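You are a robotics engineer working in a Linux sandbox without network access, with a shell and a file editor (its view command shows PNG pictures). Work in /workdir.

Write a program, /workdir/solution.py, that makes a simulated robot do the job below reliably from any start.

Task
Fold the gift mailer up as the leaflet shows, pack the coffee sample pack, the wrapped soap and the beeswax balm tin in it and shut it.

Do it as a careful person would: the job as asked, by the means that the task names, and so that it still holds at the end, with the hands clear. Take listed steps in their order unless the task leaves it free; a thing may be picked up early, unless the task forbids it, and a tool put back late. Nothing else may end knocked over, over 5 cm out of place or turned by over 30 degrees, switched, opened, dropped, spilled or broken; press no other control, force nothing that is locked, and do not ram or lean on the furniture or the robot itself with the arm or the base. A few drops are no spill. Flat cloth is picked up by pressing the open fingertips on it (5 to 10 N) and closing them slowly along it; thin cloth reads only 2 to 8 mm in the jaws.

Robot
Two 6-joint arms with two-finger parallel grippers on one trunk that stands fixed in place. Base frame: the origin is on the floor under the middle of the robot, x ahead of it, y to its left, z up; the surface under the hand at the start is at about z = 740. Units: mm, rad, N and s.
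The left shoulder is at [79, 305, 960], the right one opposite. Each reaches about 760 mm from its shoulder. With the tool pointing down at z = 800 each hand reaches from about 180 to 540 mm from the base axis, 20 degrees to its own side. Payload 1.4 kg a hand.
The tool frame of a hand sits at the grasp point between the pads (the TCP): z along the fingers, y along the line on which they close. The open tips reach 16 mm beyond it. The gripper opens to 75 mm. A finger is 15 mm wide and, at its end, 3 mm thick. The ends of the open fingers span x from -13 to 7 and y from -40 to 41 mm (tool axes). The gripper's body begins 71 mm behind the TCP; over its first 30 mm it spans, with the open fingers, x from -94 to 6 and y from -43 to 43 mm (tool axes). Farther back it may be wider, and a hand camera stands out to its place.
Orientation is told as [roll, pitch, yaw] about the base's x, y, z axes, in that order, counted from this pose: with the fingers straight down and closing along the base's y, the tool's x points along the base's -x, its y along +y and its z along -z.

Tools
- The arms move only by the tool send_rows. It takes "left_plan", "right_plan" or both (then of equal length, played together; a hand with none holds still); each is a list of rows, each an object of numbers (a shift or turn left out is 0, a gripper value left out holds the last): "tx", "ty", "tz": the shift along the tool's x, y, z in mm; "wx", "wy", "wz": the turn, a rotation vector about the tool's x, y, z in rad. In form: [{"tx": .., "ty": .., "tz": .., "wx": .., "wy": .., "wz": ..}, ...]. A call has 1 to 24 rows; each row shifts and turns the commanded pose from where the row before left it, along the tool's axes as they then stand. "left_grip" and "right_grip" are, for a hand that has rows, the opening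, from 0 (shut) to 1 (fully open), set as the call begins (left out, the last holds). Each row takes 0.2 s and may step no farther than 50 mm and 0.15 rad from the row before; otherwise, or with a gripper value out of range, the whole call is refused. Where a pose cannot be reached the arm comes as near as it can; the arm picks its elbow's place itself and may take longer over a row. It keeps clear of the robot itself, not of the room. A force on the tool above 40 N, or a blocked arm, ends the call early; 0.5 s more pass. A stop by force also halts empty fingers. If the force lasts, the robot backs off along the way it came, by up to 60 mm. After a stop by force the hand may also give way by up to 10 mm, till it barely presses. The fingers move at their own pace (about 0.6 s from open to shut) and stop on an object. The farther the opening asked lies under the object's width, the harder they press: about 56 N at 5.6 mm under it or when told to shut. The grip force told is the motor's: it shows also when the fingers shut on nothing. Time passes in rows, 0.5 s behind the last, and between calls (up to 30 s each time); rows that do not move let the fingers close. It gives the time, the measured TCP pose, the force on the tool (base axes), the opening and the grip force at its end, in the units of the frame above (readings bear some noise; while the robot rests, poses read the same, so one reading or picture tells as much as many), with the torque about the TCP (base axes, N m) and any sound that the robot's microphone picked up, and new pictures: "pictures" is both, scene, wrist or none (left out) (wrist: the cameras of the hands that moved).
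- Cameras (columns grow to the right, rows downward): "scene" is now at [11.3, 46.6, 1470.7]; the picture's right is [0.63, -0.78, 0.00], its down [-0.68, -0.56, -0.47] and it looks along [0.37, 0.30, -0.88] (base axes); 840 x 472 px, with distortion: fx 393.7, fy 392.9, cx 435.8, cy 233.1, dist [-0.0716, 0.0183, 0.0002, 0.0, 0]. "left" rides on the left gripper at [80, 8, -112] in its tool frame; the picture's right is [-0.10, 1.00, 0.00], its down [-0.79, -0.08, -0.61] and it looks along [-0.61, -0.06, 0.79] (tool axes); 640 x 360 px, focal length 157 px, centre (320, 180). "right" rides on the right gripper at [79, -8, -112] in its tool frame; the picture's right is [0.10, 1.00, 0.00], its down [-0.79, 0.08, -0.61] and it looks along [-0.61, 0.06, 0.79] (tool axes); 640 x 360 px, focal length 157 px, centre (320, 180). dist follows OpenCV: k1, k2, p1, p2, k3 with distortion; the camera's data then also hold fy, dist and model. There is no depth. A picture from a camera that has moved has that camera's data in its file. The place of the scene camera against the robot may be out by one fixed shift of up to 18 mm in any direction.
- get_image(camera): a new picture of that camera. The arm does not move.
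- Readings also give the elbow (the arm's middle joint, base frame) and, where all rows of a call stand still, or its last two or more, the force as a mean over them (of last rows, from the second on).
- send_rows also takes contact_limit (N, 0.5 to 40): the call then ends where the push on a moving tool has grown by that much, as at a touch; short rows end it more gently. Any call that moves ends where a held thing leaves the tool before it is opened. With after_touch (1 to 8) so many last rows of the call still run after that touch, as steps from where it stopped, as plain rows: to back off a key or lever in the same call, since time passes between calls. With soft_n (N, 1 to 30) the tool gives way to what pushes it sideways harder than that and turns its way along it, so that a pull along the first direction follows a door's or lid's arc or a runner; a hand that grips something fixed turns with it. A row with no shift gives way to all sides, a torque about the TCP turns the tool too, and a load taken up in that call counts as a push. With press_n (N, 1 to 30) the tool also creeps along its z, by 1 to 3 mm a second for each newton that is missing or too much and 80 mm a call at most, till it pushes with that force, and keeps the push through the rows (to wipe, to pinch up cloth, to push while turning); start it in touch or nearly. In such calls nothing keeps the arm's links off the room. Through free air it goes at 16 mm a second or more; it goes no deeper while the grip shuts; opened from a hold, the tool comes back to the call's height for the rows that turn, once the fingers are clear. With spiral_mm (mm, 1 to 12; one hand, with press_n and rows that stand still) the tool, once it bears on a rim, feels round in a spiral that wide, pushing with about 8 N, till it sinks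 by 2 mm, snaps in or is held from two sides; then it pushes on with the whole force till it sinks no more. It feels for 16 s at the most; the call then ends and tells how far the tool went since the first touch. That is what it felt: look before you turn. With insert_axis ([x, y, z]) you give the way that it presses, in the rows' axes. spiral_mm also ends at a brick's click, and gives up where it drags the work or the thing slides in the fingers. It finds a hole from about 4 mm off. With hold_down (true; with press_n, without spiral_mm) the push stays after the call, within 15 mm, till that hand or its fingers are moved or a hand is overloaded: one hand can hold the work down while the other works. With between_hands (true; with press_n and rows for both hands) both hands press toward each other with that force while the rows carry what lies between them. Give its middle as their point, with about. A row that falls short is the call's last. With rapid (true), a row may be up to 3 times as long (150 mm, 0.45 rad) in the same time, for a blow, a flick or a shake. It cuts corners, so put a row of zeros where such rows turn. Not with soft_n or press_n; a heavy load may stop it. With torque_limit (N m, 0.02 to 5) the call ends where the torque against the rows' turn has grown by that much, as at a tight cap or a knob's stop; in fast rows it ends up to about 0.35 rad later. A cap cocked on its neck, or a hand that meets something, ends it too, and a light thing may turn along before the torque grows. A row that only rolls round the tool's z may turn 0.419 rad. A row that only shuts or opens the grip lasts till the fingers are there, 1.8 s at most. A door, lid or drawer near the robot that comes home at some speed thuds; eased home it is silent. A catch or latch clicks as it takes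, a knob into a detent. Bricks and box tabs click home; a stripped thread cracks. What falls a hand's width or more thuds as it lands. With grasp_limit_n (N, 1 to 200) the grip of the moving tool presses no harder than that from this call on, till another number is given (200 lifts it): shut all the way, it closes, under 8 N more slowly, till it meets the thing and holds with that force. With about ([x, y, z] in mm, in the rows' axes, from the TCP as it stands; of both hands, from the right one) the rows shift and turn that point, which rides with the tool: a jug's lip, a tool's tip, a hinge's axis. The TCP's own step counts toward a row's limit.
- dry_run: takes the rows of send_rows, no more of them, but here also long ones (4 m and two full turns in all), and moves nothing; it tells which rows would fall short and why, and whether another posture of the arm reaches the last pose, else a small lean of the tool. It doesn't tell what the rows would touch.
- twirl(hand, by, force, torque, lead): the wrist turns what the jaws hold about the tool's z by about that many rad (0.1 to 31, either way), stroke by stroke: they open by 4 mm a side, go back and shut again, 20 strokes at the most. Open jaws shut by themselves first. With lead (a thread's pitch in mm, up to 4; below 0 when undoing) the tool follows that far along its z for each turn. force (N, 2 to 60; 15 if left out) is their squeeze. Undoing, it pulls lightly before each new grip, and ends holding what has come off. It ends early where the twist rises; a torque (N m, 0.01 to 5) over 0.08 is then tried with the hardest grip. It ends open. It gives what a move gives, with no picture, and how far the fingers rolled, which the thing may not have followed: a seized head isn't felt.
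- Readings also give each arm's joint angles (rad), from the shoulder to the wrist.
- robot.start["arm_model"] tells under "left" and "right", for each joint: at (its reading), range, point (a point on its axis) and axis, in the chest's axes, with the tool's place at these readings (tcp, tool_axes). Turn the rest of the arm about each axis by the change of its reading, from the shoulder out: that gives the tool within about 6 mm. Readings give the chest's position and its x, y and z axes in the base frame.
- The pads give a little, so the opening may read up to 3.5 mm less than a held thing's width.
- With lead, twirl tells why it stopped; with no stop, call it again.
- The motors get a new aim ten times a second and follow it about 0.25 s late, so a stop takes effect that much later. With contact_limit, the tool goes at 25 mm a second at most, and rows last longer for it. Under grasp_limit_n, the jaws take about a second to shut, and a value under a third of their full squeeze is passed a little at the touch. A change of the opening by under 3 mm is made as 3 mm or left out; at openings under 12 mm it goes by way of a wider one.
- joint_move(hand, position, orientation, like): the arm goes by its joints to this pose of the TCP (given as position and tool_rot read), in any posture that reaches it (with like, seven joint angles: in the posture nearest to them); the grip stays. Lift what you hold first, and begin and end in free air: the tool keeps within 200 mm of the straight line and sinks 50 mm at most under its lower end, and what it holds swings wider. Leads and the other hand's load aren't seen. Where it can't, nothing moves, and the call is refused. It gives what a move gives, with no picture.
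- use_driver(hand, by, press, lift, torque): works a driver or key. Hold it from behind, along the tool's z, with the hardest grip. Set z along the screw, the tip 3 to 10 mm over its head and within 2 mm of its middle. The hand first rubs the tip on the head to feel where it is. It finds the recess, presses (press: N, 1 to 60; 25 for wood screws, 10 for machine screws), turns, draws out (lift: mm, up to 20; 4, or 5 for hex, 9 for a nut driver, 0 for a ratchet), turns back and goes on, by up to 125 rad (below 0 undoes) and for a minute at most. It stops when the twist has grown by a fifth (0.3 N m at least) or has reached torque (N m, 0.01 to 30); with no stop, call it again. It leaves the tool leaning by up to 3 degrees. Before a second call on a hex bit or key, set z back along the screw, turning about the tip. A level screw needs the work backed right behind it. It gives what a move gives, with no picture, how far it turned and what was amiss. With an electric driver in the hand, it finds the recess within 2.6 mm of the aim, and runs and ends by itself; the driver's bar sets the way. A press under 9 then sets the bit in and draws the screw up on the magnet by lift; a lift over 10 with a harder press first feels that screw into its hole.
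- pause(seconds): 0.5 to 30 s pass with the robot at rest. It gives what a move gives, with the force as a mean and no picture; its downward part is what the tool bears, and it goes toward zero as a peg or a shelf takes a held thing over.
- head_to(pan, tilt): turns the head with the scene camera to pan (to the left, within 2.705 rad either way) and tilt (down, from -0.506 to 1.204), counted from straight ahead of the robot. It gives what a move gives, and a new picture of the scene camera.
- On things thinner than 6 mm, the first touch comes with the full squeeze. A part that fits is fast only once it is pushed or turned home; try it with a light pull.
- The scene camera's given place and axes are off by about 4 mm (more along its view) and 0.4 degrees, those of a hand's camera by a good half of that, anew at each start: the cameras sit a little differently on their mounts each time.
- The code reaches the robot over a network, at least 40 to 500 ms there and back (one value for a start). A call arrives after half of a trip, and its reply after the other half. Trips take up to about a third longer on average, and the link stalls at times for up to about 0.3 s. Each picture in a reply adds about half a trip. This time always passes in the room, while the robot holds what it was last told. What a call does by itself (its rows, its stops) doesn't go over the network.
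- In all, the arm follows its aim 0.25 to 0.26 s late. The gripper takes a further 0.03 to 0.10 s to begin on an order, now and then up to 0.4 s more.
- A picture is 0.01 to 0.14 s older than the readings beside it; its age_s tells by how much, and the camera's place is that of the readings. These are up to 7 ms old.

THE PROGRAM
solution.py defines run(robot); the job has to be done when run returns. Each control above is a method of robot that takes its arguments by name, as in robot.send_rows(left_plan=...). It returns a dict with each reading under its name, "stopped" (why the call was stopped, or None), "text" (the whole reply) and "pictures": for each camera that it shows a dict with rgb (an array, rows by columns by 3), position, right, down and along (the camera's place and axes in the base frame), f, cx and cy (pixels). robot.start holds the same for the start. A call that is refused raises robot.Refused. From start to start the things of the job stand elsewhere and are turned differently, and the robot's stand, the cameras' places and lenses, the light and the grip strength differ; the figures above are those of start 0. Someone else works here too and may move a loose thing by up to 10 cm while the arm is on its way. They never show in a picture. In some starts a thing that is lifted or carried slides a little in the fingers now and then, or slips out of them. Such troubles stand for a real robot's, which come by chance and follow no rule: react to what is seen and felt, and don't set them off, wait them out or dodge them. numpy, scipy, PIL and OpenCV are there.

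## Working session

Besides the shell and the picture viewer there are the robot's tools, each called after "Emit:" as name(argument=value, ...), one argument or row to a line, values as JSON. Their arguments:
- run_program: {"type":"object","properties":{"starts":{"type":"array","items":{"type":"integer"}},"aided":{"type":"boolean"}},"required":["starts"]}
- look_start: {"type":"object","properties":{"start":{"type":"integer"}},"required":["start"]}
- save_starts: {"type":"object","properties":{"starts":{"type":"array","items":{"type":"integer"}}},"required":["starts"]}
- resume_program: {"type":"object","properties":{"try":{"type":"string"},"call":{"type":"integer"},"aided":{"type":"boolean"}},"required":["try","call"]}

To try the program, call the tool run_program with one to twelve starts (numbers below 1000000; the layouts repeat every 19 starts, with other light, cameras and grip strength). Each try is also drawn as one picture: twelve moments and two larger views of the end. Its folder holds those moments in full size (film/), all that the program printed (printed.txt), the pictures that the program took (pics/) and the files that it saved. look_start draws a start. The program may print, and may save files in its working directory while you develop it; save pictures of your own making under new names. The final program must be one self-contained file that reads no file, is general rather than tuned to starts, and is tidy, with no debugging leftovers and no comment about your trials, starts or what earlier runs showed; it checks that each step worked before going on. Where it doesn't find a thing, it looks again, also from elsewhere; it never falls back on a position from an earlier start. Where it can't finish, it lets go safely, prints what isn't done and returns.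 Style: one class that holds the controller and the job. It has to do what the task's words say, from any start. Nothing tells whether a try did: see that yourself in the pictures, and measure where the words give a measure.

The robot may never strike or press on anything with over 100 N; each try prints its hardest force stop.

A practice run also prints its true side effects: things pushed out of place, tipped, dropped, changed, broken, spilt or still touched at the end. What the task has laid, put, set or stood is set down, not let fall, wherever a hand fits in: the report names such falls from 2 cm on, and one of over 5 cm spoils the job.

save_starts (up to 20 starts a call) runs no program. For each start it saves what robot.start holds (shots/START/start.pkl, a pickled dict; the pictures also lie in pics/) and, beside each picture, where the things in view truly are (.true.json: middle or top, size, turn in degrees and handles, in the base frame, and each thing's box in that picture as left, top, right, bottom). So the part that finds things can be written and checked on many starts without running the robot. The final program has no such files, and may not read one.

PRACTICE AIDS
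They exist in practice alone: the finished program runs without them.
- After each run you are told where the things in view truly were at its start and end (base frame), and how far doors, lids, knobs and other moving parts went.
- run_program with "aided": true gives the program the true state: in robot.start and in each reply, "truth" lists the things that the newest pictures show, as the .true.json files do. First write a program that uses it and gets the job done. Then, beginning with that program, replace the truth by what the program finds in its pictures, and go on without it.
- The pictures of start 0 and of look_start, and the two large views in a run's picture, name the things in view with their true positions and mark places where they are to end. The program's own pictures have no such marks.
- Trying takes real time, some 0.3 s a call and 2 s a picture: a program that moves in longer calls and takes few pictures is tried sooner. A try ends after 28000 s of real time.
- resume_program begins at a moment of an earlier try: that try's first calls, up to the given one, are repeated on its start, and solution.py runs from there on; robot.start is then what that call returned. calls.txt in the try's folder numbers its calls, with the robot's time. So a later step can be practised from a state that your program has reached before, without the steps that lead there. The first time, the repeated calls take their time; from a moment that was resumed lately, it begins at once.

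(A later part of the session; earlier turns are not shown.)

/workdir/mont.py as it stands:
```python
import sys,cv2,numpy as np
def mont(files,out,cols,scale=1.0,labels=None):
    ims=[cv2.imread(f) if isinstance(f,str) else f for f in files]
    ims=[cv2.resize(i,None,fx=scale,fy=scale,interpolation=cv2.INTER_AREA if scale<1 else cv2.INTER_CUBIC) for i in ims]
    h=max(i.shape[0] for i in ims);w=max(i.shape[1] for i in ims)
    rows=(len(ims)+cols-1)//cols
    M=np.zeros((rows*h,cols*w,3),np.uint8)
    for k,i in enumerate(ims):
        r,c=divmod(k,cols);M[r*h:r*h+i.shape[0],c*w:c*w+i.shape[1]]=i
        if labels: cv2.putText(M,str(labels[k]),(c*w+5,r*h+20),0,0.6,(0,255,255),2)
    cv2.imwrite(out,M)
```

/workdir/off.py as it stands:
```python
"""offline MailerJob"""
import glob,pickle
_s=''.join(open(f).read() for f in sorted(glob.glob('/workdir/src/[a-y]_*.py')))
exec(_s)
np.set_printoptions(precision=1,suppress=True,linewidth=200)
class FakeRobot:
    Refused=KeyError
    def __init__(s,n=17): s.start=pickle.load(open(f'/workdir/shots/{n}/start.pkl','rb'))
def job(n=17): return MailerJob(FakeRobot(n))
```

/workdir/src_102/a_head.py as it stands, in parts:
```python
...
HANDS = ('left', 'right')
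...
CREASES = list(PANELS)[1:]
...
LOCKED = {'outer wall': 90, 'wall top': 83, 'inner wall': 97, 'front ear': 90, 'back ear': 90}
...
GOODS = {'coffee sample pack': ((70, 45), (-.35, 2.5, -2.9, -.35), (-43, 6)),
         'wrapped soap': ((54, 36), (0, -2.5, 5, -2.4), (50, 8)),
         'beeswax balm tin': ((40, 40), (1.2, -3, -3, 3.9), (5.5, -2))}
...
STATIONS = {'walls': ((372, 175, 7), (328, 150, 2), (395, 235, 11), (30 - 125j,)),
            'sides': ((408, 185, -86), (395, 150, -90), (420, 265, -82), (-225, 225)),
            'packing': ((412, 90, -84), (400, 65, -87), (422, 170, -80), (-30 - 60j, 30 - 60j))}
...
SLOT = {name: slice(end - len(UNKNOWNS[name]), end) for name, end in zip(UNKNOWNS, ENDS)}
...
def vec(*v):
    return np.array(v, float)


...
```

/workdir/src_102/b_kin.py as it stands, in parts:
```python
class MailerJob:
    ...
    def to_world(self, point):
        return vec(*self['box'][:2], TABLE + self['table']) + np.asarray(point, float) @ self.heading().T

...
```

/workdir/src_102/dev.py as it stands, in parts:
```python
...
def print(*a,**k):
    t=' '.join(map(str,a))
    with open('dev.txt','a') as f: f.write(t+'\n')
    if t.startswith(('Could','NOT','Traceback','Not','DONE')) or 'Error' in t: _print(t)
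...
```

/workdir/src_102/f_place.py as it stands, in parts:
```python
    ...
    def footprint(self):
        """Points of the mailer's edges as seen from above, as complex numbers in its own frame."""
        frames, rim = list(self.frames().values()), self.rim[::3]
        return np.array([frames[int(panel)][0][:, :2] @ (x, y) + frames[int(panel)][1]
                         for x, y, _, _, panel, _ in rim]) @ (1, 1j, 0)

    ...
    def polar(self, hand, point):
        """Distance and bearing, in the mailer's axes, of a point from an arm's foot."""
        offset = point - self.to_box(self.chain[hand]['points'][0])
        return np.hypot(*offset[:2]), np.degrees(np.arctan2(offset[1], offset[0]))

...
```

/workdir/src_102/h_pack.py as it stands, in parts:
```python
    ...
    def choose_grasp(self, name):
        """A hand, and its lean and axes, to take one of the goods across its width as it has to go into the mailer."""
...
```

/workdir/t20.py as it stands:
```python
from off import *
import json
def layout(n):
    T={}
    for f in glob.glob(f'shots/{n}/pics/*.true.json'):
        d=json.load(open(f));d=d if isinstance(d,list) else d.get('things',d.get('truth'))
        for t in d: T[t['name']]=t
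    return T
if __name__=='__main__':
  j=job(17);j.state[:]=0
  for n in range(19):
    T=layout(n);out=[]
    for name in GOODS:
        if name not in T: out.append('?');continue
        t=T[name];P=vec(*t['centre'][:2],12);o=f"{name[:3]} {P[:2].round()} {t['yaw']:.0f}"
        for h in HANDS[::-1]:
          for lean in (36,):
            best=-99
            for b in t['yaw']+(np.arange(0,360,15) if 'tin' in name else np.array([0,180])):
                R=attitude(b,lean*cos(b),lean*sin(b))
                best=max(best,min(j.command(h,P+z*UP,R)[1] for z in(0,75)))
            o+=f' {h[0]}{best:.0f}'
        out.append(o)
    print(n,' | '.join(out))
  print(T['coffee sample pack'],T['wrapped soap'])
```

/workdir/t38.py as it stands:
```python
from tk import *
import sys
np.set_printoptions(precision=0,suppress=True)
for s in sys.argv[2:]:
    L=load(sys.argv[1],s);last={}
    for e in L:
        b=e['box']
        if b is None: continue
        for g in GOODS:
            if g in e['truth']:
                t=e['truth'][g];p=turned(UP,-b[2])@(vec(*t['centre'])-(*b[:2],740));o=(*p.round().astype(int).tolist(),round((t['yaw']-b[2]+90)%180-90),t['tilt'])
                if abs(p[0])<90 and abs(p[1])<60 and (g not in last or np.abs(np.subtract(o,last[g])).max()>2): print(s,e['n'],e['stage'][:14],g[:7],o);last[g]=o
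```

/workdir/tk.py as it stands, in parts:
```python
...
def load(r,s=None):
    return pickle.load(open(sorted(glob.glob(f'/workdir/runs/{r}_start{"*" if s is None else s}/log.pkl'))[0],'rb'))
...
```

```bash
cd /workdir; cp -r src src_102; for s in 7 9 10 12 13 14; do echo "=== $s"; grep -n "^--\|Could\|^down\|stopped" runs/102_start$s/dev.txt | grep -v "held thing" | awk -F: '{printf "%s;", substr($0,index($0,":")+1,60)}' | sed 's/-- //g; s/the //g; s/fold in //g' | cut -c1-700; echo; done; python t38.py 102 7,9,10,12,13,14 2>&1 | tail -20
```

```text
=== 7
prise up front wall;prise up tuck flap;raise walls;right ears;left ears;roll left side wall;roll right side wall;pack coffee sample pack;pack wrapped soap;Could not pack wrapped soap this time: wrapped soap ;pack wrapped soap;pack beeswax balm tin;right wing;crease tuck flap;left wing;shut lid;down True [  4.8 -22.2  55.4];

=== 9
prise up front wall;prise up tuck flap;raise walls;right ears;left ears;roll left side wall;roll right side wall;pack coffee sample pack;pack wrapped soap;pack beeswax balm tin;right wing;right wing;crease tuck flap;left wing;shut lid;down True [  5.4 -22.7  56.9];

=== 10
prise up front wall;!! 10 ['stopped in row 18 (right hand): force on too;!! 11 ['stopped in row 4 (right hand): force on tool;Could not prise up front wall this time: an arm was stop;prise up front wall;prise up front wall;prise up tuck flap;raise walls;right ears;left ears;roll left side wall;roll right side wall;pack coffee sample pack;pack wrapped soap;pack beeswax balm tin;right wing;crease tuck flap;left wing;shut lid;down True [  4.1 -20.7  55.8];

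=== 12
prise up front wall;prise up front wall;prise up tuck flap;raise walls;right ears;left ears;roll left side wall;roll right side wall;pack coffee sample pack;pack wrapped soap;pack beeswax balm tin;right wing;crease tuck flap;left wing;shut lid;down True [  6.3 -23.3  57.7];

=== 13
prise up front wall;prise up tuck flap;raise walls;right ears;left ears;roll left side wall;roll right side wall;pack coffee sample pack;pack wrapped soap;Could not pack wrapped soap this time: wrapped soap ;pack wrapped soap;pack beeswax balm tin;right wing;crease tuck flap;left wing;shut lid;down False [  4.  -23.9  68.1];down True [  4.8 -22.2  55.8];

=== 14
prise up front wall;prise up tuck flap;raise walls;right ears;left ears;roll left side wall;roll right side wall;pack coffee sample pack;pack wrapped soap;pack beeswax balm tin;right wing;crease tuck flap;crease tuck flap;left wing;shut lid;down True [  3.6 -23.   60.7];

Traceback (most recent call last):
  File "/workdir/t38.py", line 5, in <module>
    L=load(sys.argv[1],s);last={}
  File "/workdir/tk.py", line 29, in load
    return pickle.load(open(sorted(glob.glob(f'/workdir/runs/{r}_start{"*" if s is None else s}/log.pkl'))[0],'rb'))
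                            ~~~~~~~~~~~~~~~~~~~~~~~~~~~~~~~~~~~~~~~~~~~~~~~~~~~~~~~~~~~~~~~~~~~~~~~~~~~~~~^^^
IndexError: list index out of range
```

View /workdir/runs/102_start14/film.png

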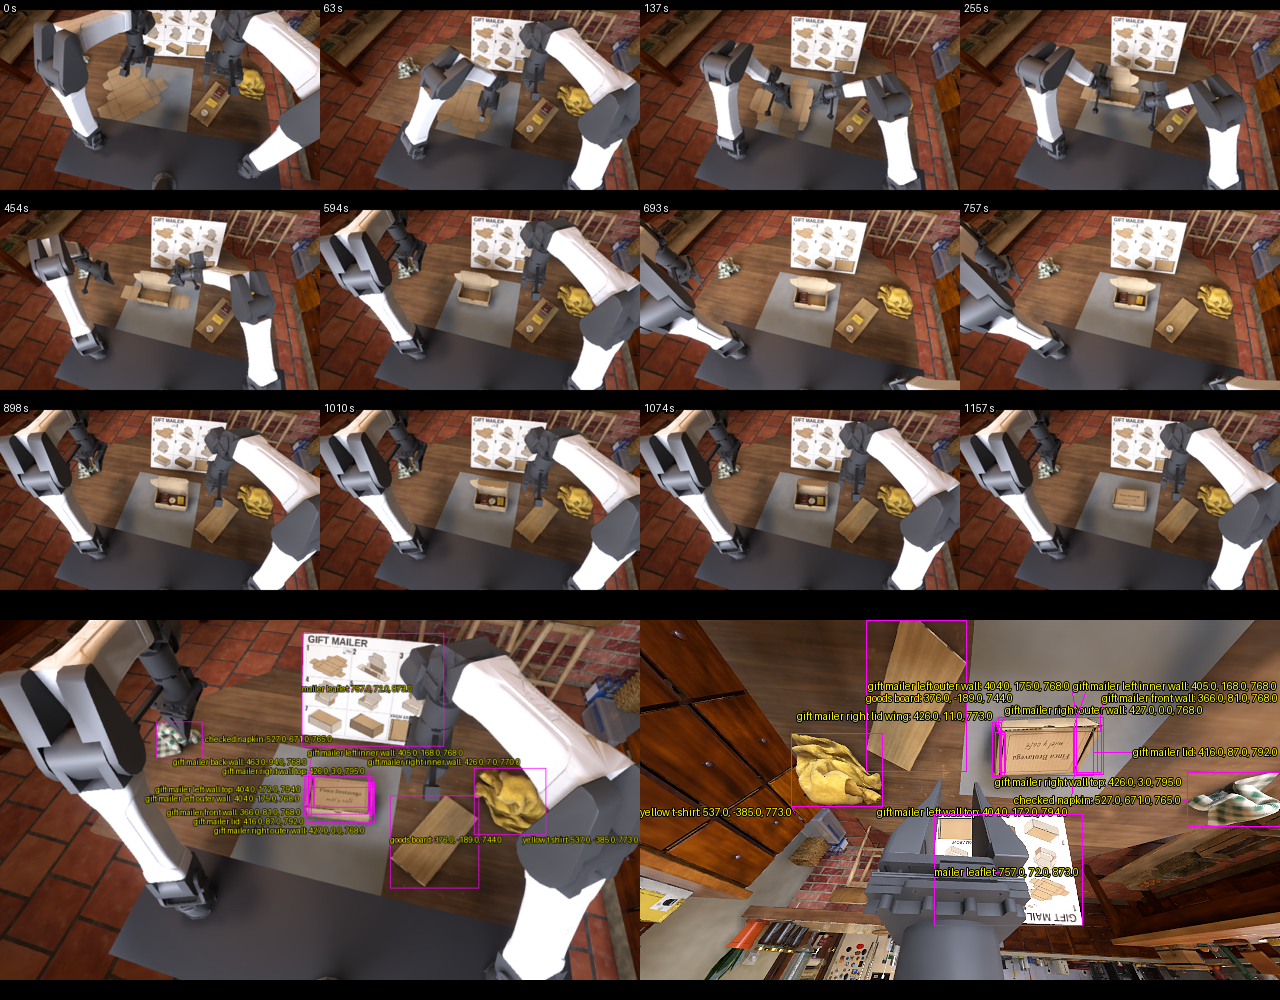

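```bash
cd /workdir && sed -n 1,22p runs/102_start10/dev.txt | cut -c1-220; sed -n 1,14p runs/102_start10/trace.txt | cut -c1-170; python t38.py 102 7 9 10 12 13 14 2>&1 | tail -20; cat t38.py
```

```text
-- prise up the front wall
 look 7 l r 0.99 box [ 358.  258. -100.] err [-3.3  5.1 -0.2] 
!! 10 ['stopped in row 18 (right hand): the force on the tool passed its limit at 42 N (the readings are from after th']
!! 11 ['stopped in row 4 (right hand): the force on the tool passed its limit at 40 N (the readings are from after the']
Could not prise up the front wall this time: an arm was stopped.
 survey 21 0.99 box [305. 203. -61.] err [-4.1  4.5 -0.6]  
== checkpoint 21 21 box [305. 203. -61.] err [-4.1  4.5 -0.6] 
-- prise up the front wall
 look 24 l r 1.00 box [305. 203. -61.] err [-5.1  1.6 -0.5] 
 survey 30 0.99 box [323. 180. -33.] err [-3.4  1.2 -0.2]  
 look 33 l r 1.00 box [323. 180. -33.] err [-3.8  0.8 -0.3] 
 survey 39 0.98 box [346. 171.  -5.] err [-3.1  0.5  0.2]  
 look 42 l r 1.00 box [346. 171.  -5.] err [-3.5  0.  -0.2] 
 survey 48 0.98 box [363. 177.   2.] err [-3.4  0.  -0.1]  
 look 50 l 1.00 box [363. 177.   2.] err [-2.5  0.1 -0.2] 
slid [ -32.8 -102.8    1.6] [-32.8 -42.6   9.6]
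tips [ -33.3 -106.6    0.7] [-33.7 -45.9   2.7]
edge 52.7 52.1 15.8
 look 63 l 0.99 box [362. 177.   2.] err [-1.6 -1.7 -0.4] fw=0(9)
 survey 67 0.99 box [362. 177.   2.] err [-1.  -0.8 -0.4]  
== checkpoint 67 67 box [362. 177.   2.] err [-1.  -0.8 -0.4] 
-- prise up the front wall
1 l [233. 546. 254.] r [ 233. -524.  255.] 75.0 75.0 [0.2, -0.7, 0.5] [1.2, -2.7, 0.7]
2 l [233. 546. 254.] r [ 233. -524.  255.] 75.0 75.0 [1.8, 0.9, 1.1] [0.4, -0.2, 0.7]
4 l [-90.  74. 174.] r [182.  13. 174.] 0.0 0.0 [2.8, 1.8, 0.6] [-2.5, -5.1, -3.0]
5 l [-90.  76.  95.] r [179.  15.  98.] 0.0 0.0 [0.1, 0.2, 1.2] [-0.3, -0.5, 1.7]
8 l [-90.  75.  13.] r [179.  15.  15.] 0.0 0.0 [1.8, 0.5, 0.3] [-2.7, -5.6, 1.4]
9 l [-90.  72.   2.] r [186.  10.  -2.] 0.0 0.0 [-1.9, -0.2, 9.3] [-1.7, -0.3, 7.9]
10 l [-96.  51.   5.] r [168.   8.  -2.] 0.0 0.0 [-2.2, 0.6, 2.1] [-3.8, -3.8, 1.1]
11 l [-98.  45.   3.] r [165.  25.  -0.] 0.0 0.0 [-0.7, -0.4, 0.8] [1.2, 1.2, -0.1]
12 l [-98.  45.   3.] r [165.  25.  -1.] 0.0 0.0 [-0.7, -1.1, 0.1] [0.2, 0.7, 0.7]
13 l [-104.   38.   77.] r [165.  25.  -1.] 0.0 0.0 [0.2, 0.4, -1.7] [0.0, 0.9, 0.3]
14 l [-104.   41.  186.] r [165.  25.  -1.] 0.0 0.0 [-3.0, -0.3, -1.7] [1.0, 0.3, -0.5]
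15 l [-103.   42.  186.] r [165.  24.  -2.] 0.0 0.0 [0.4, -0.2, -1.3] [2.0, 2.3, 1.0]
16 l [-103.   42.  186.] r [167. -15.  61.] 0.0 0.0 [0.0, -0.1, -0.4] [4.1, 5.4, -2.8]
17 l [-103.   42.  186.] r [169. -15. 180.] 0.0 0.0 [-1.3, -0.7, 0.1] [3.9, 3.6, -0.8]
12 470 pack the beesw beeswax (7, 1, 11, -84, 0)
13 361 pack the coffe coffee  (-35, -23, 110, 2, 42)
13 373 pack the coffe coffee  (-46, 11, 11, -4, 0)
13 410 pack the wrapp wrapped (51, -19, 92, 89, 13)
13 421 pack the wrapp wrapped (50, 10, 11, -89, 0)
13 444 pack the beesw beeswax (6, -30, 87, -73, 9)
13 455 pack the beesw beeswax (3, 2, 11, -73, 0)
13 459 fold in the ri coffee  (-49, 10, 11, -4, 0)
13 626 shut the lid coffee  (-36, 12, 12, 0, 0)
13 626 shut the lid beeswax (6, 2, 12, -73, 0)
14 368 pack the coffe coffee  (-38, -17, 92, 4, 13)
14 377 pack the coffe coffee  (-43, 10, 11, 5, 0)
14 399 pack the wrapp wrapped (53, -24, 90, 88, 14)
14 409 pack the wrapp wrapped (50, 5, 11, 89, 0)
14 432 pack the beesw beeswax (9, -33, 87, 61, 11)
14 443 pack the beesw coffee  (-38, 6, 11, 3, 0)
14 443 pack the beesw wrapped (52, 4, 11, -88, 0)
14 443 pack the beesw beeswax (5, -3, 11, 71, 0)
14 648 shut the lid coffee  (-31, 10, 12, 3, 0)
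14 648 shut the lid beeswax (12, -2, 12, 70, 0)
from tk import *
import sys
np.set_printoptions(precision=0,suppress=True)
for s in sys.argv[2:]:
    L=load(sys.argv[1],s);last={}
    for e in L:
        b=e['box']
        if b is None: continue
        for g in GOODS:
            if g in e['truth']:
                t=e['truth'][g];p=turned(UP,-b[2])@(vec(*t['centre'])-(*b[:2],740));o=(*p.round().astype(int).tolist(),round((t['yaw']-b[2]+90)%180-90),t['tilt'])
                if abs(p[0])<90 and abs(p[1])<60 and (g not in last or np.abs(np.subtract(o,last[g])).max()>2): print(s,e['n'],e['stage'][:14],g[:7],o);last[g]=o
```

```bash
cd /workdir && awk '/-- pack the wrapped/{f=1} /-- pack the bees/{f=0} f' runs/102_start7/dev.txt | cut -c1-170 | grep -v "== check"; echo; awk '/-- pack the wrapped/{f=1} /-- pack the bees/{f=0} f' runs/102_start13/dev.txt | cut -c1-170 | grep -v "== check"; echo;  awk '/-- prise up the front/{f=1} /-- prise up the tuck/{f=0} f' runs/102_start12/dev.txt | cut -c1-170 | grep -v "== check"
```

```text
-- pack the wrapped soap
locate wrapped soap scene 0.83 [231.3  87.2  25. ] 146.44793903723368
locate wrapped soap right 0.92 [233.5  88.9  25. ] 146.44793903723368
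grip right 36 [232.5  89.1  10.7] 35.4 21.2
!! 397 ['stopped in row 3 (right hand): the held thing left the tool; the commanded pose is now the measured one']
Could not pack the wrapped soap this time: the wrapped soap is not in the fingers.
 survey 405 0.98 box [431.  97. -85.] err [-15.9   2.4   1.1] fw=90 bw=90 tf=26 lwt=81(90) row=90 rwt=84(92) riw=96 
-- pack the wrapped soap
locate wrapped soap scene 0.85 [238.1  86.4  25. ] 143.47505909722668
locate wrapped soap right 0.91 [240.1  86.1  25. ] 140.47505909722668
grip right 36 [239.2  87.3  10.5] 35.4 22.6
 look 429 r s 0.97 box [431.  97. -85.] err [-16.    2.5   1.1] lwt=81(89) rwt=84(92)
locate wrapped soap scene 0.84 [52.   7.8 19.7] 83.4448323801221
 survey 440 0.99 box [431.  97. -85.] err [-16.    2.5   1.2] fw=90 bw=90 tf=26 lwt=81(89) row=90 rwt=84(92) riw=96 

-- pack the wrapped soap
locate wrapped soap scene 0.87 [367.1 -67.3  25. ] 173.47545633117343
locate wrapped soap right 0.9 [379.  -68.6  25. ] 176.47545633117343
Could not pack the wrapped soap this time: the wrapped soap has been moved.
 survey 388 0.96 box [419.  87. -84.] err [-6.4  2.1  0.1] fw=90 bw=90 tf=24 lwt=82(91) rfe=89 row=90 rwt=80 riw=99 
-- pack the wrapped soap
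locate wrapped soap scene 0.0 [367.4 -64.3  25. ] 161.47714197945305
locate wrapped soap scene 0.79 [ 348.1 -162.7   25. ] 173.47714197945305
locate wrapped soap right 0.89 [ 358.8 -166.    25. ] 176.47714197945305
grip right 36 [ 358.9 -165.    10.6] 35.5 22.8
 look 411 r s 0.96 box [419.  87. -84.] err [-6.7  2.7 -0.3] lwt=82(91) rwt=80(83)
locate wrapped soap scene 0.86 [50.2 10.  19.7] 95.79152339504327
 survey 423 0.96 box [419.  87. -84.] err [-6.5  2.   0.1] fw=90 bw=90 tf=24 lwt=82(91) rfe=89 row=90 rwt=80(83) riw=99 

-- prise up the front wall
 look 7 l r 0.99 box [329.  52. -41.] err [-0.6  2.9  1.3] 
 survey 13 0.97 box [397. 181.   7.] err [-2.4  3.9  0.1]  
 look 15 l 1.00 box [397. 181.   7.] err [-3.4  3.1  0.6] 
slid [ -29.9 -102.5    3.7] [-30.1 -42.4  12. ]
tips [ -29.4 -105.2    1.7] [-29.7 -44.6   4.4]
edge 52.7 47.4 6.5
 look 28 l 0.99 box [398. 182.   7.] err [-2.2  1.8  0.8] fw=0(11)
 survey 32 0.98 box [398. 182.   7.] err [-2.2  4.1  0.4]  
-- prise up the front wall
 look 34 l 1.00 box [398. 182.   7.] err [-3.1  3.6  1. ] 
slid [ -29.6 -104.2    4.2] [-29.6 -44.   12.4]
tips [ -29.2 -107.2    2.5] [-29.5 -46.6   5.1]
edge 52.7 49.5 15.2
 look 48 l 1.00 box [398. 182.   7.] err [-3.8  3.3  0.8] 
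 survey 52 0.98 box [398. 182.   7.] err [-3.1  3.7  0.4] fw=25 
```

```bash
cd /workdir && head -16 runs/102_start10/calls.txt | cut -c1-200; cat > t39.py <<'E'
from tk import *
import sys,re
for r,s in (('102',10),('095',1),('095',6),('095',16)):
    L=load(r,s);W=pickle.load(open(f'runs/{r}_start{s}/ways.pkl','rb'));txt=open(f'runs/{r}_start{s}/dev.txt').read()
    for m in re.finditer(r'!! (\d+) \[.stopped in row (\d+) \((\w+) hand\): the force',txt):
        n,row,h=int(m[1]),int(m[2]),m[3]
        j=job(17);e=[e for e in L if e['n']<n][-1];j.state=e['state'].copy()
        ws=[w for w in W if w[1]==n-1 and w[2]==h]
        print(r,s,n,row,h,len(ws),'box',j['box'].round())
        if ws:
            nx=[e for e in L if e['n']>n][0]['box'];print('  next',nx.round(),'spot',ws[0][3][0])
            for w in ws[::3]: print('   tool z',(w[3][1][:,2]).round(2),'force',np.round(w[3][2],1))
            for b in (j['box'],nx):
                j.state[SLOT['box']]=b;p=ws[0][3][0];print('   world',j.to_world(p).round(),'dist',round(j.polar(h,p)[0]))
E
python t39.py
```

```text
1 2.7 s send_rows
2 4.2 s head_to
3 4.6 s get_image
4 13.5 s send_rows
5 14.9 s send_rows
6 15.2 s get_image
7 15.8 s get_image
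8 17.7 s send_rows
9 19.9 s send_rows
10 24.6 s send_rows
11 26.4 s send_rows
12 27.4 s send_rows
13 29.0 s send_rows
14 30.8 s send_rows
15 31.8 s send_rows
16 33.5 s send_rows
102 10 10 18 right 10 box [ 349.  269. -100.]
  next [305. 203. -61.] spot [180.   15.    2.7]
   tool z [-0.2  0.1 -1. ] force [-0.2  4.6 -9. ]
   tool z [-0.2  0.3 -0.9] force [ 1.   4.5 -9. ]
   tool z [-0.1  0.5 -0.9] force [ 1.   4.5 -9. ]
   tool z [ 0.2  0.6 -0.8] force [ 1.1  4.5 -9. ]
   world [334.  89. 743.] dist 476
   world [406.  53. 743.] dist 494
102 10 11 4 right 0 box [ 349.  269. -100.]
095 1 20 18 left 10 box [331. 216. -90.]
  next [361. 188. -40.] spot [-90.  135.    2.7]
   tool z [-0.   0.1 -1. ] force [-4.3 -1.7 -9. ]
   tool z [ 0.   0.1 -1. ] force [-3.8 -2.6 -9. ]
   tool z [ 0.   0.1 -1. ] force [-3.  -3.5 -9. ]
   tool z [ 0.1  0.1 -1. ] force [-3.3 -3.2 -9. ]
   world [467. 305. 743.] dist 407
   world [379. 349. 743.] dist 323
095 6 20 16 right 10 box [ 443.  189. -134.]
  next [366. 182. -93.] spot [180.   15.    2.7]
   tool z [-0.1 -0.  -1. ] force [-0.4  4.6 -9. ]
   tool z [-0.1  0.  -1. ] force [-0.4  4.6 -9. ]
   tool z [-0.1  0.1 -1. ] force [ 0.4  4.6 -9. ]
   tool z [-0.1  0.3 -1. ] force [ 0.3  4.6 -9. ]
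   world [330.  48. 744.] dist 441
   world [372.   1. 744.] dist 434
095 6 30 17 left 10 box [367. 180. -93.]
  next [381. 178. -46.] spot [-90.  135.    2.7]
   tool z [ 0.   0.1 -1. ] force [-4.  -2.2 -9. ]
   tool z [ 0.   0.1 -1. ] force [-3.5 -3.  -9. ]
   tool z [ 0.1  0.1 -1. ] force [-3.5 -3.  -9. ]
   tool z [ 0.1  0.1 -1. ] force [-3.8 -2.6 -9. ]
   world [507. 263. 744.] dist 449
   world [415. 336. 744.] dist 357
095 16 9 17 right 10 box [357. 111. 139.]
  next [398. 133.  95.] spot [-180.    15.     2.7]
   tool z [-0.1 -0.2 -1. ] force [ 2.4  3.9 -9. ]
   tool z [ 0.  -0.1 -1. ] force [ 2.1  4.1 -9. ]
   tool z [ 0.  -0.1 -1. ] force [ 1.2  4.4 -9. ]
   tool z [ 0.1 -0.1 -1. ] force [ 0.8  4.5 -9. ]
   world [483. -19. 743.] dist 508
   world [397. -48. 743.] dist 421
```

```bash
cd /workdir && python - <<'E'
import re,numpy as np
for s in (7,9,10,12,13,14):
    out=[];mx=[]
    for l in open(f'runs/102_start{s}/trace.txt'):
        v=[float(x) for x in re.findall(r'-?\d+\.?\d*',l)]
        n,L,R,ol,orr,fl,fr=v[0],v[1:4],v[4:7],v[7],v[8],v[9:12],v[12:15]
        m=max(np.linalg.norm(fl),np.linalg.norm(fr))
        if m>23: mx.append((int(n),round(m)))
        if L[2]<9 and R[2]<9 and ol<1 and orr<1 and n<70: out.append(f'{int(n)}:{np.round(fl).astype(int).tolist()}{np.round(fr).astype(int).tolist()}'.replace(' ',''))
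    print(s,*out[1::3][:6]);print('   >23N',mx)
E
```

```text
7 10:[4,2,7][2,0,7]
   >23N []
9 17:[0,0,9][-1,-1,12] 27:[6,2,8][0,9,10]
   >23N []
10 10:[-2,1,2][-4,-4,1] 26:[-1,0,12][-2,-5,8] 36:[6,2,7][-8,-5,12]
   >23N []
12 10:[4,-3,11][-4,-6,12]
   >23N [(292, 26), (293, 24), (299, 24)]
13 9:[6,-2,12][-3,-6,6] 67:[1,-1,15][0,0,0]
   >23N []
14 10:[6,2,2][-3,0,8] 66:[1,-1,13][-1,-1,1] 69:[1,-1,13][-1,-1,1]
   >23N []
```

```bash
cd /workdir && cat t34.py; python t20.py | cut -c1-200 | head -19; ls runs/080_start0 runs/080_start11; python - <<'E'
from t20 import *
for n in (0,11,18,15,17):
    T=layout(n)
    print(n,{k:(np.round(v['centre']).tolist(),v.get('yaw'),v.get('size')) for k,v in T.items() if 'gift' not in k})
E
```

```text
from tk import *
import sys
n,st=pickle.load(open(f'runs/{sys.argv[1]}/ck_{sys.argv[2]}.pkl','rb'))
j=job(17);j.__dict__.update(st)
if not getattr(j,'overview',None):
    c=dict(name='scene',place=vec(0,0,1400),axes=np.diag([1.,-1,-1]));j.overview=c,j.gaze(c)
stage=sys.argv[3];best,lo,hi,ws=STATIONS[stage]
for yaw in (lo[2],hi[2]):
    print('yaw',yaw)
    for x in np.arange(lo[0]-20,hi[0]+1,10):
        print(x,[int(j.clearance(vec(x,y,yaw)[None],np.r_[j.footprint(),ws])[0]) for y in range(lo[1],hi[1]+1,20)])
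im=np.uint8(np.clip(j.free*2+100,0,255))[...,None].repeat(3,2);im=cv2.resize(im,None,fx=2,fy=2)
for p in j.cells(complex(*j['box'][:2])+j.footprint()*np.exp(1j*np.radians(j['box'][2]))): cv2.circle(im,(int(p.imag*2),int(p.real*2)),1,(0,0,255))
cv2.imwrite('v/a.png',im[::-1,::-1])
0 cof [448. -82.] -168 r57 l39 | wra [430.   3.] -168 r49 l49 | bee [414.  74.] -168 r73 l59
1 cof [ 460. -103.] -82 r39 l53 | wra [ 374. -114.] -82 r42 l64 | bee [ 302. -124.] -82 r30 l30
2 cof [ 403. -112.] -2 r34 l34 | wra [ 400. -199.] -2 r32 l-26 | bee [ 398. -272.] -2 r42 l-40
3 cof [562. -87.] -76 r-26 l-34 | wra [ 477. -108.] -76 r29 l53 | bee [ 407. -126.] -76 r52 l67
4 cof [ 321. -233.] -178 r-7 l-48 | wra [ 318. -146.] -178 r-9 l-9 | bee [316. -73.] -178 r37 l37
5 cof [ 518. -233.] -87 r23 l-99 | wra [ 431. -237.] -87 r23 l-50 | bee [ 358. -241.] -87 r40 l31
6 cof [ 626. -140.] -88 r-76 l-99 | wra [ 539. -143.] -88 r27 l-80 | bee [ 466. -146.] -88 r61 l52
7 cof [ 616. -164.] -118 r35 l-99 | wra [ 539. -123.] -118 r59 l-99 | bee [475. -89.] -118 r65 l63
8 cof [ 405. -133.] 83 r55 l48 | wra [ 491. -144.] 83 r47 l-42 | bee [ 563. -153.] 83 r71 l-60
9 cof [ 467. -207.] -117 r58 l-99 | wra [ 390. -167.] -117 r41 l-3 | bee [ 325. -134.] -117 r40 l41
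10 cof [421. -87.] 103 r38 l64 | wra [506. -68.] 103 r25 l49 | bee [577. -52.] 103 r62 l20
11 cof [495. -70.] 128 r22 l62 | wra [563. -17.] 128 r-77 l54 | bee [621.  28.] 128 r-18 l23
12 cof [ 513. -255.] -101 r37 l-99 | wra [ 428. -239.] -101 r40 l-81 | bee [ 356. -225.] -101 r40 l50
13 cof [ 307. -287.] 91 r11 l-10 | wra [ 394. -285.] 91 r15 l-79 | bee [ 467. -283.] 91 r56 l-99
14 cof [ 441. -227.] -120 r53 l-99 | wra [ 365. -183.] -120 r33 l-2 | bee [ 302. -147.] -120 r30 l31
15 cof [ 457. -180.] -83 r28 l-5 | wra [ 371. -191.] -83 r28 l57 | bee [ 298. -200.] -83 r28 l28
16 cof [ 479. -204.] -86 r27 l-63 | wra [ 392. -211.] -86 r27 l21 | bee [ 319. -217.] -86 r31 l38
17 cof [ 437. -128.] -81 r35 l55 | wra [ 351. -141.] -81 r37 l52 | bee [ 279. -152.] -81 r19 l21
18 cof [ 279. -133.] 152 r-12 l-12 | wra [319. -56.] 152 r1 l1 | bee [353.   9.] 152 r55 l55
runs/080_start0:
calls.txt
film
film.png
log.pkl
pics
printed.txt
solution.py
ways.pkl

runs/080_start11:
calls.txt
film
film.png
log.pkl
pics
printed.txt
solution.py
ways.pkl
0 {'coffee sample pack': ([448.0, -82.0, 756.0], -168.0, [45.0, 70.0, 17.0]), 'wrapped soap': ([430.0, 3.0, 756.0], -168.0, [54.0, 36.0, 17.0]), 'beeswax balm tin': ([414.0, 74.0, 756.0], -168.0, [40.0, 40.0, 17.0])}
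11 {'coffee sample pack': ([495.0, -70.0, 756.0], 128.0, [45.0, 70.0, 17.0]), 'wrapped soap': ([563.0, -17.0, 756.0], 128.0, [54.0, 36.0, 17.0]), 'beeswax balm tin': ([621.0, 28.0, 756.0], 128.0, [40.0, 40.0, 17.0])}
18 {'coffee sample pack': ([279.0, -133.0, 756.0], 152.0, [45.0, 70.0, 17.0]), 'wrapped soap': ([319.0, -56.0, 756.0], 152.0, [54.0, 36.0, 17.0]), 'beeswax balm tin': ([353.0, 9.0, 756.0], 152.0, [40.0, 40.0, 17.0]), 'goods board': ([314.0, -66.0, 744.0], 152.0, [110.0, 260.0, 8.0])}
15 {'coffee sample pack': ([457.0, -180.0, 756.0], -83.0, [45.0, 70.0, 17.0]), 'wrapped soap': ([371.0, -191.0, 756.0], -83.0, [54.0, 36.0, 17.0]), 'beeswax balm tin': ([298.0, -200.0, 756.0], -83.0, [40.0, 40.0, 17.0]), 'goods board': ([383.0, -190.0, 744.0], -83.0, [110.0, 260.0, 8.0])}
17 {'coffee sample pack': ([437.0, -128.0, 756.0], -81.0, [45.0, 70.0, 17.0]), 'wrapped soap': ([351.0, -141.0, 756.0], -81.0, [54.0, 36.0, 17.0]), 'beeswax balm tin': ([279.0, -152.0, 756.0], -81.0, [40.0, 40.0, 17.0]), 'goods board': ([363.0, -139.0, 744.0], -81.0, [110.0, 260.0, 8.0])}
```

View /workdir/start0/pics/000_scene.png

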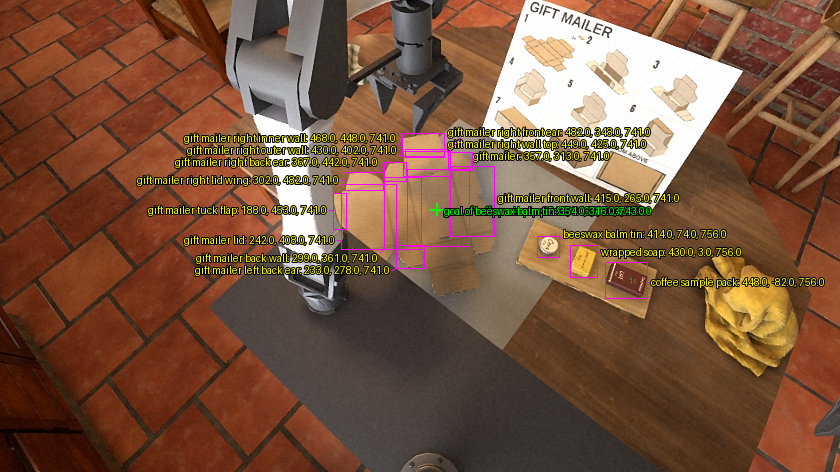

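```bash
cd /workdir && cat > t40.py <<'E'
from t20 import *
j=job(17);j.state[:]=0
ANG={'walls':{},'sides':{'front wall':85,'back wall':85},'packing':{'front wall':90,'back wall':88,**{f'{h} {k}':v for h in HANDS for k,v in LOCKED.items()}}}
WIN={'walls':235,'sides':235,'packing':130}
def gap(p,b):
    l=(p-b[0])/b[1];a,c=abs(l.real)-134,abs(l.imag)-55
    return np.hypot(np.maximum(a,0),np.maximum(c,0))+np.minimum(np.maximum(a,c),0)
for n in range(19):
    T=layout(n);c,t=(complex(*T[k]['centre'][:2]) for k in('coffee sample pack','beeswax balm tin'));ax=(t-c)/abs(t-c);b=((c+t)/2,ax)
    o=f'{n} board {np.round(b[0])} {np.degrees(np.angle(ax)):.0f}'
    for st,(best,lo,hi,ws) in STATIONS.items():
        for k in CREASES: j.state[SLOT[k]]=ANG[st].get(k,0)
        pts=np.r_[j.footprint(),ws]
        ys=np.arange(lo[1],400,5.);r=[gap(complex(best[0],y)+pts*np.exp(1j*np.radians(best[2])),b).min() for y in ys]
        o+=f' {st[0]} y>={ys[np.argmax(np.array(r)>10)]:.0f}'
    j.state[SLOT['box']]=STATIONS['packing'][0]
    j.goods={g:(vec(*T[g]['centre'][:2],765),T[g]['yaw']+90*('cof' in g)) for g in GOODS}
    for g in GOODS:
        try: h,l,cam=j.choose_grasp(g);o+=f' | {h[0]}{l} {(cam-84+180)%360-180:.0f}'
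        except Setback: o+=' | none'
    if 'yellow t-shirt' in T: o+=f" shirt {T['yellow t-shirt']['centre'][:2]}"
    if 'goods board' in T: o+=f" true {T['goods board']['centre'][:2]}"
    print(o)
E
python t40.py
```

```text
0 board (431-4j) 102 w y>=265 s y>=370 p y>=235 | r36 -78 | r36 -168 | r36 177
1 board (381-114j) -172 w y>=150 s y>=185 p y>=85 | r36 -172 | r36 -82 | r36 -82
2 board (400-192j) -92 w y>=150 s y>=180 p y>=65 | r36 -92 | r36 178 | r36 -107 true [400.0, -187.0]
3 board (484-106j) -166 w y>=150 s y>=170 p y>=75 | r36 -166 | r36 -76 | r36 -91
4 board (318-153j) 92 w y>=150 s y>=180 p y>=90 | r36 -88 | r20 -178 | r36 -73 true [319.0, -158.0]
5 board (438-237j) -177 w y>=150 s y>=150 p y>=65 | r36 -177 | r36 -87 | r36 -102 true [443.0, -237.0]
6 board (546-143j) -178 w y>=150 s y>=150 p y>=65 | r36 -178 | r36 -88 | r36 -103
7 board (546-126j) 152 w y>=150 s y>=195 p y>=100 | r36 152 | r36 -118 | r36 -133
8 board (484-143j) -7 w y>=150 s y>=155 p y>=65 | r36 173 | r36 -97 | r36 -97
9 board (396-170j) 153 w y>=150 s y>=150 p y>=65 | r36 153 | r36 -117 | r36 -87 true [400.0, -173.0]
10 board (499-70j) 13 w y>=150 s y>=205 p y>=110 | r36 -167 | r36 -77 | r36 -107
11 board (558-21j) 38 w y>=150 s y>=185 p y>=120 | r36 -142 | l36 128 | r44 -142
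12 board (434-240j) 169 w y>=150 s y>=150 p y>=65 | r36 169 | r36 -101 | r36 -116
13 board (387-285j) 1 w y>=150 s y>=150 p y>=65 | r12 -179 | r36 -89 | r36 -104 true [382.0, -285.0]
14 board (372-187j) 150 w y>=150 s y>=150 p y>=65 | r36 150 | r36 -120 | r36 -90
15 board (378-190j) -173 w y>=150 s y>=150 p y>=65 | r36 -173 | r36 -83 | r36 -83 true [383.0, -190.0]
16 board (399-210j) -175 w y>=150 s y>=150 p y>=65 | r36 -176 | r36 -86 | r36 -101 true [404.0, -210.0]
17 board (358-140j) -171 w y>=150 s y>=165 p y>=65 | r36 -171 | r36 -81 | r36 -81 true [363.0, -139.0]
18 board (316-62j) 62 w y>=200 s y>=270 p y>=170 | r36 -118 | r28 152 | r36 -58 true [314.0, -66.0]
```

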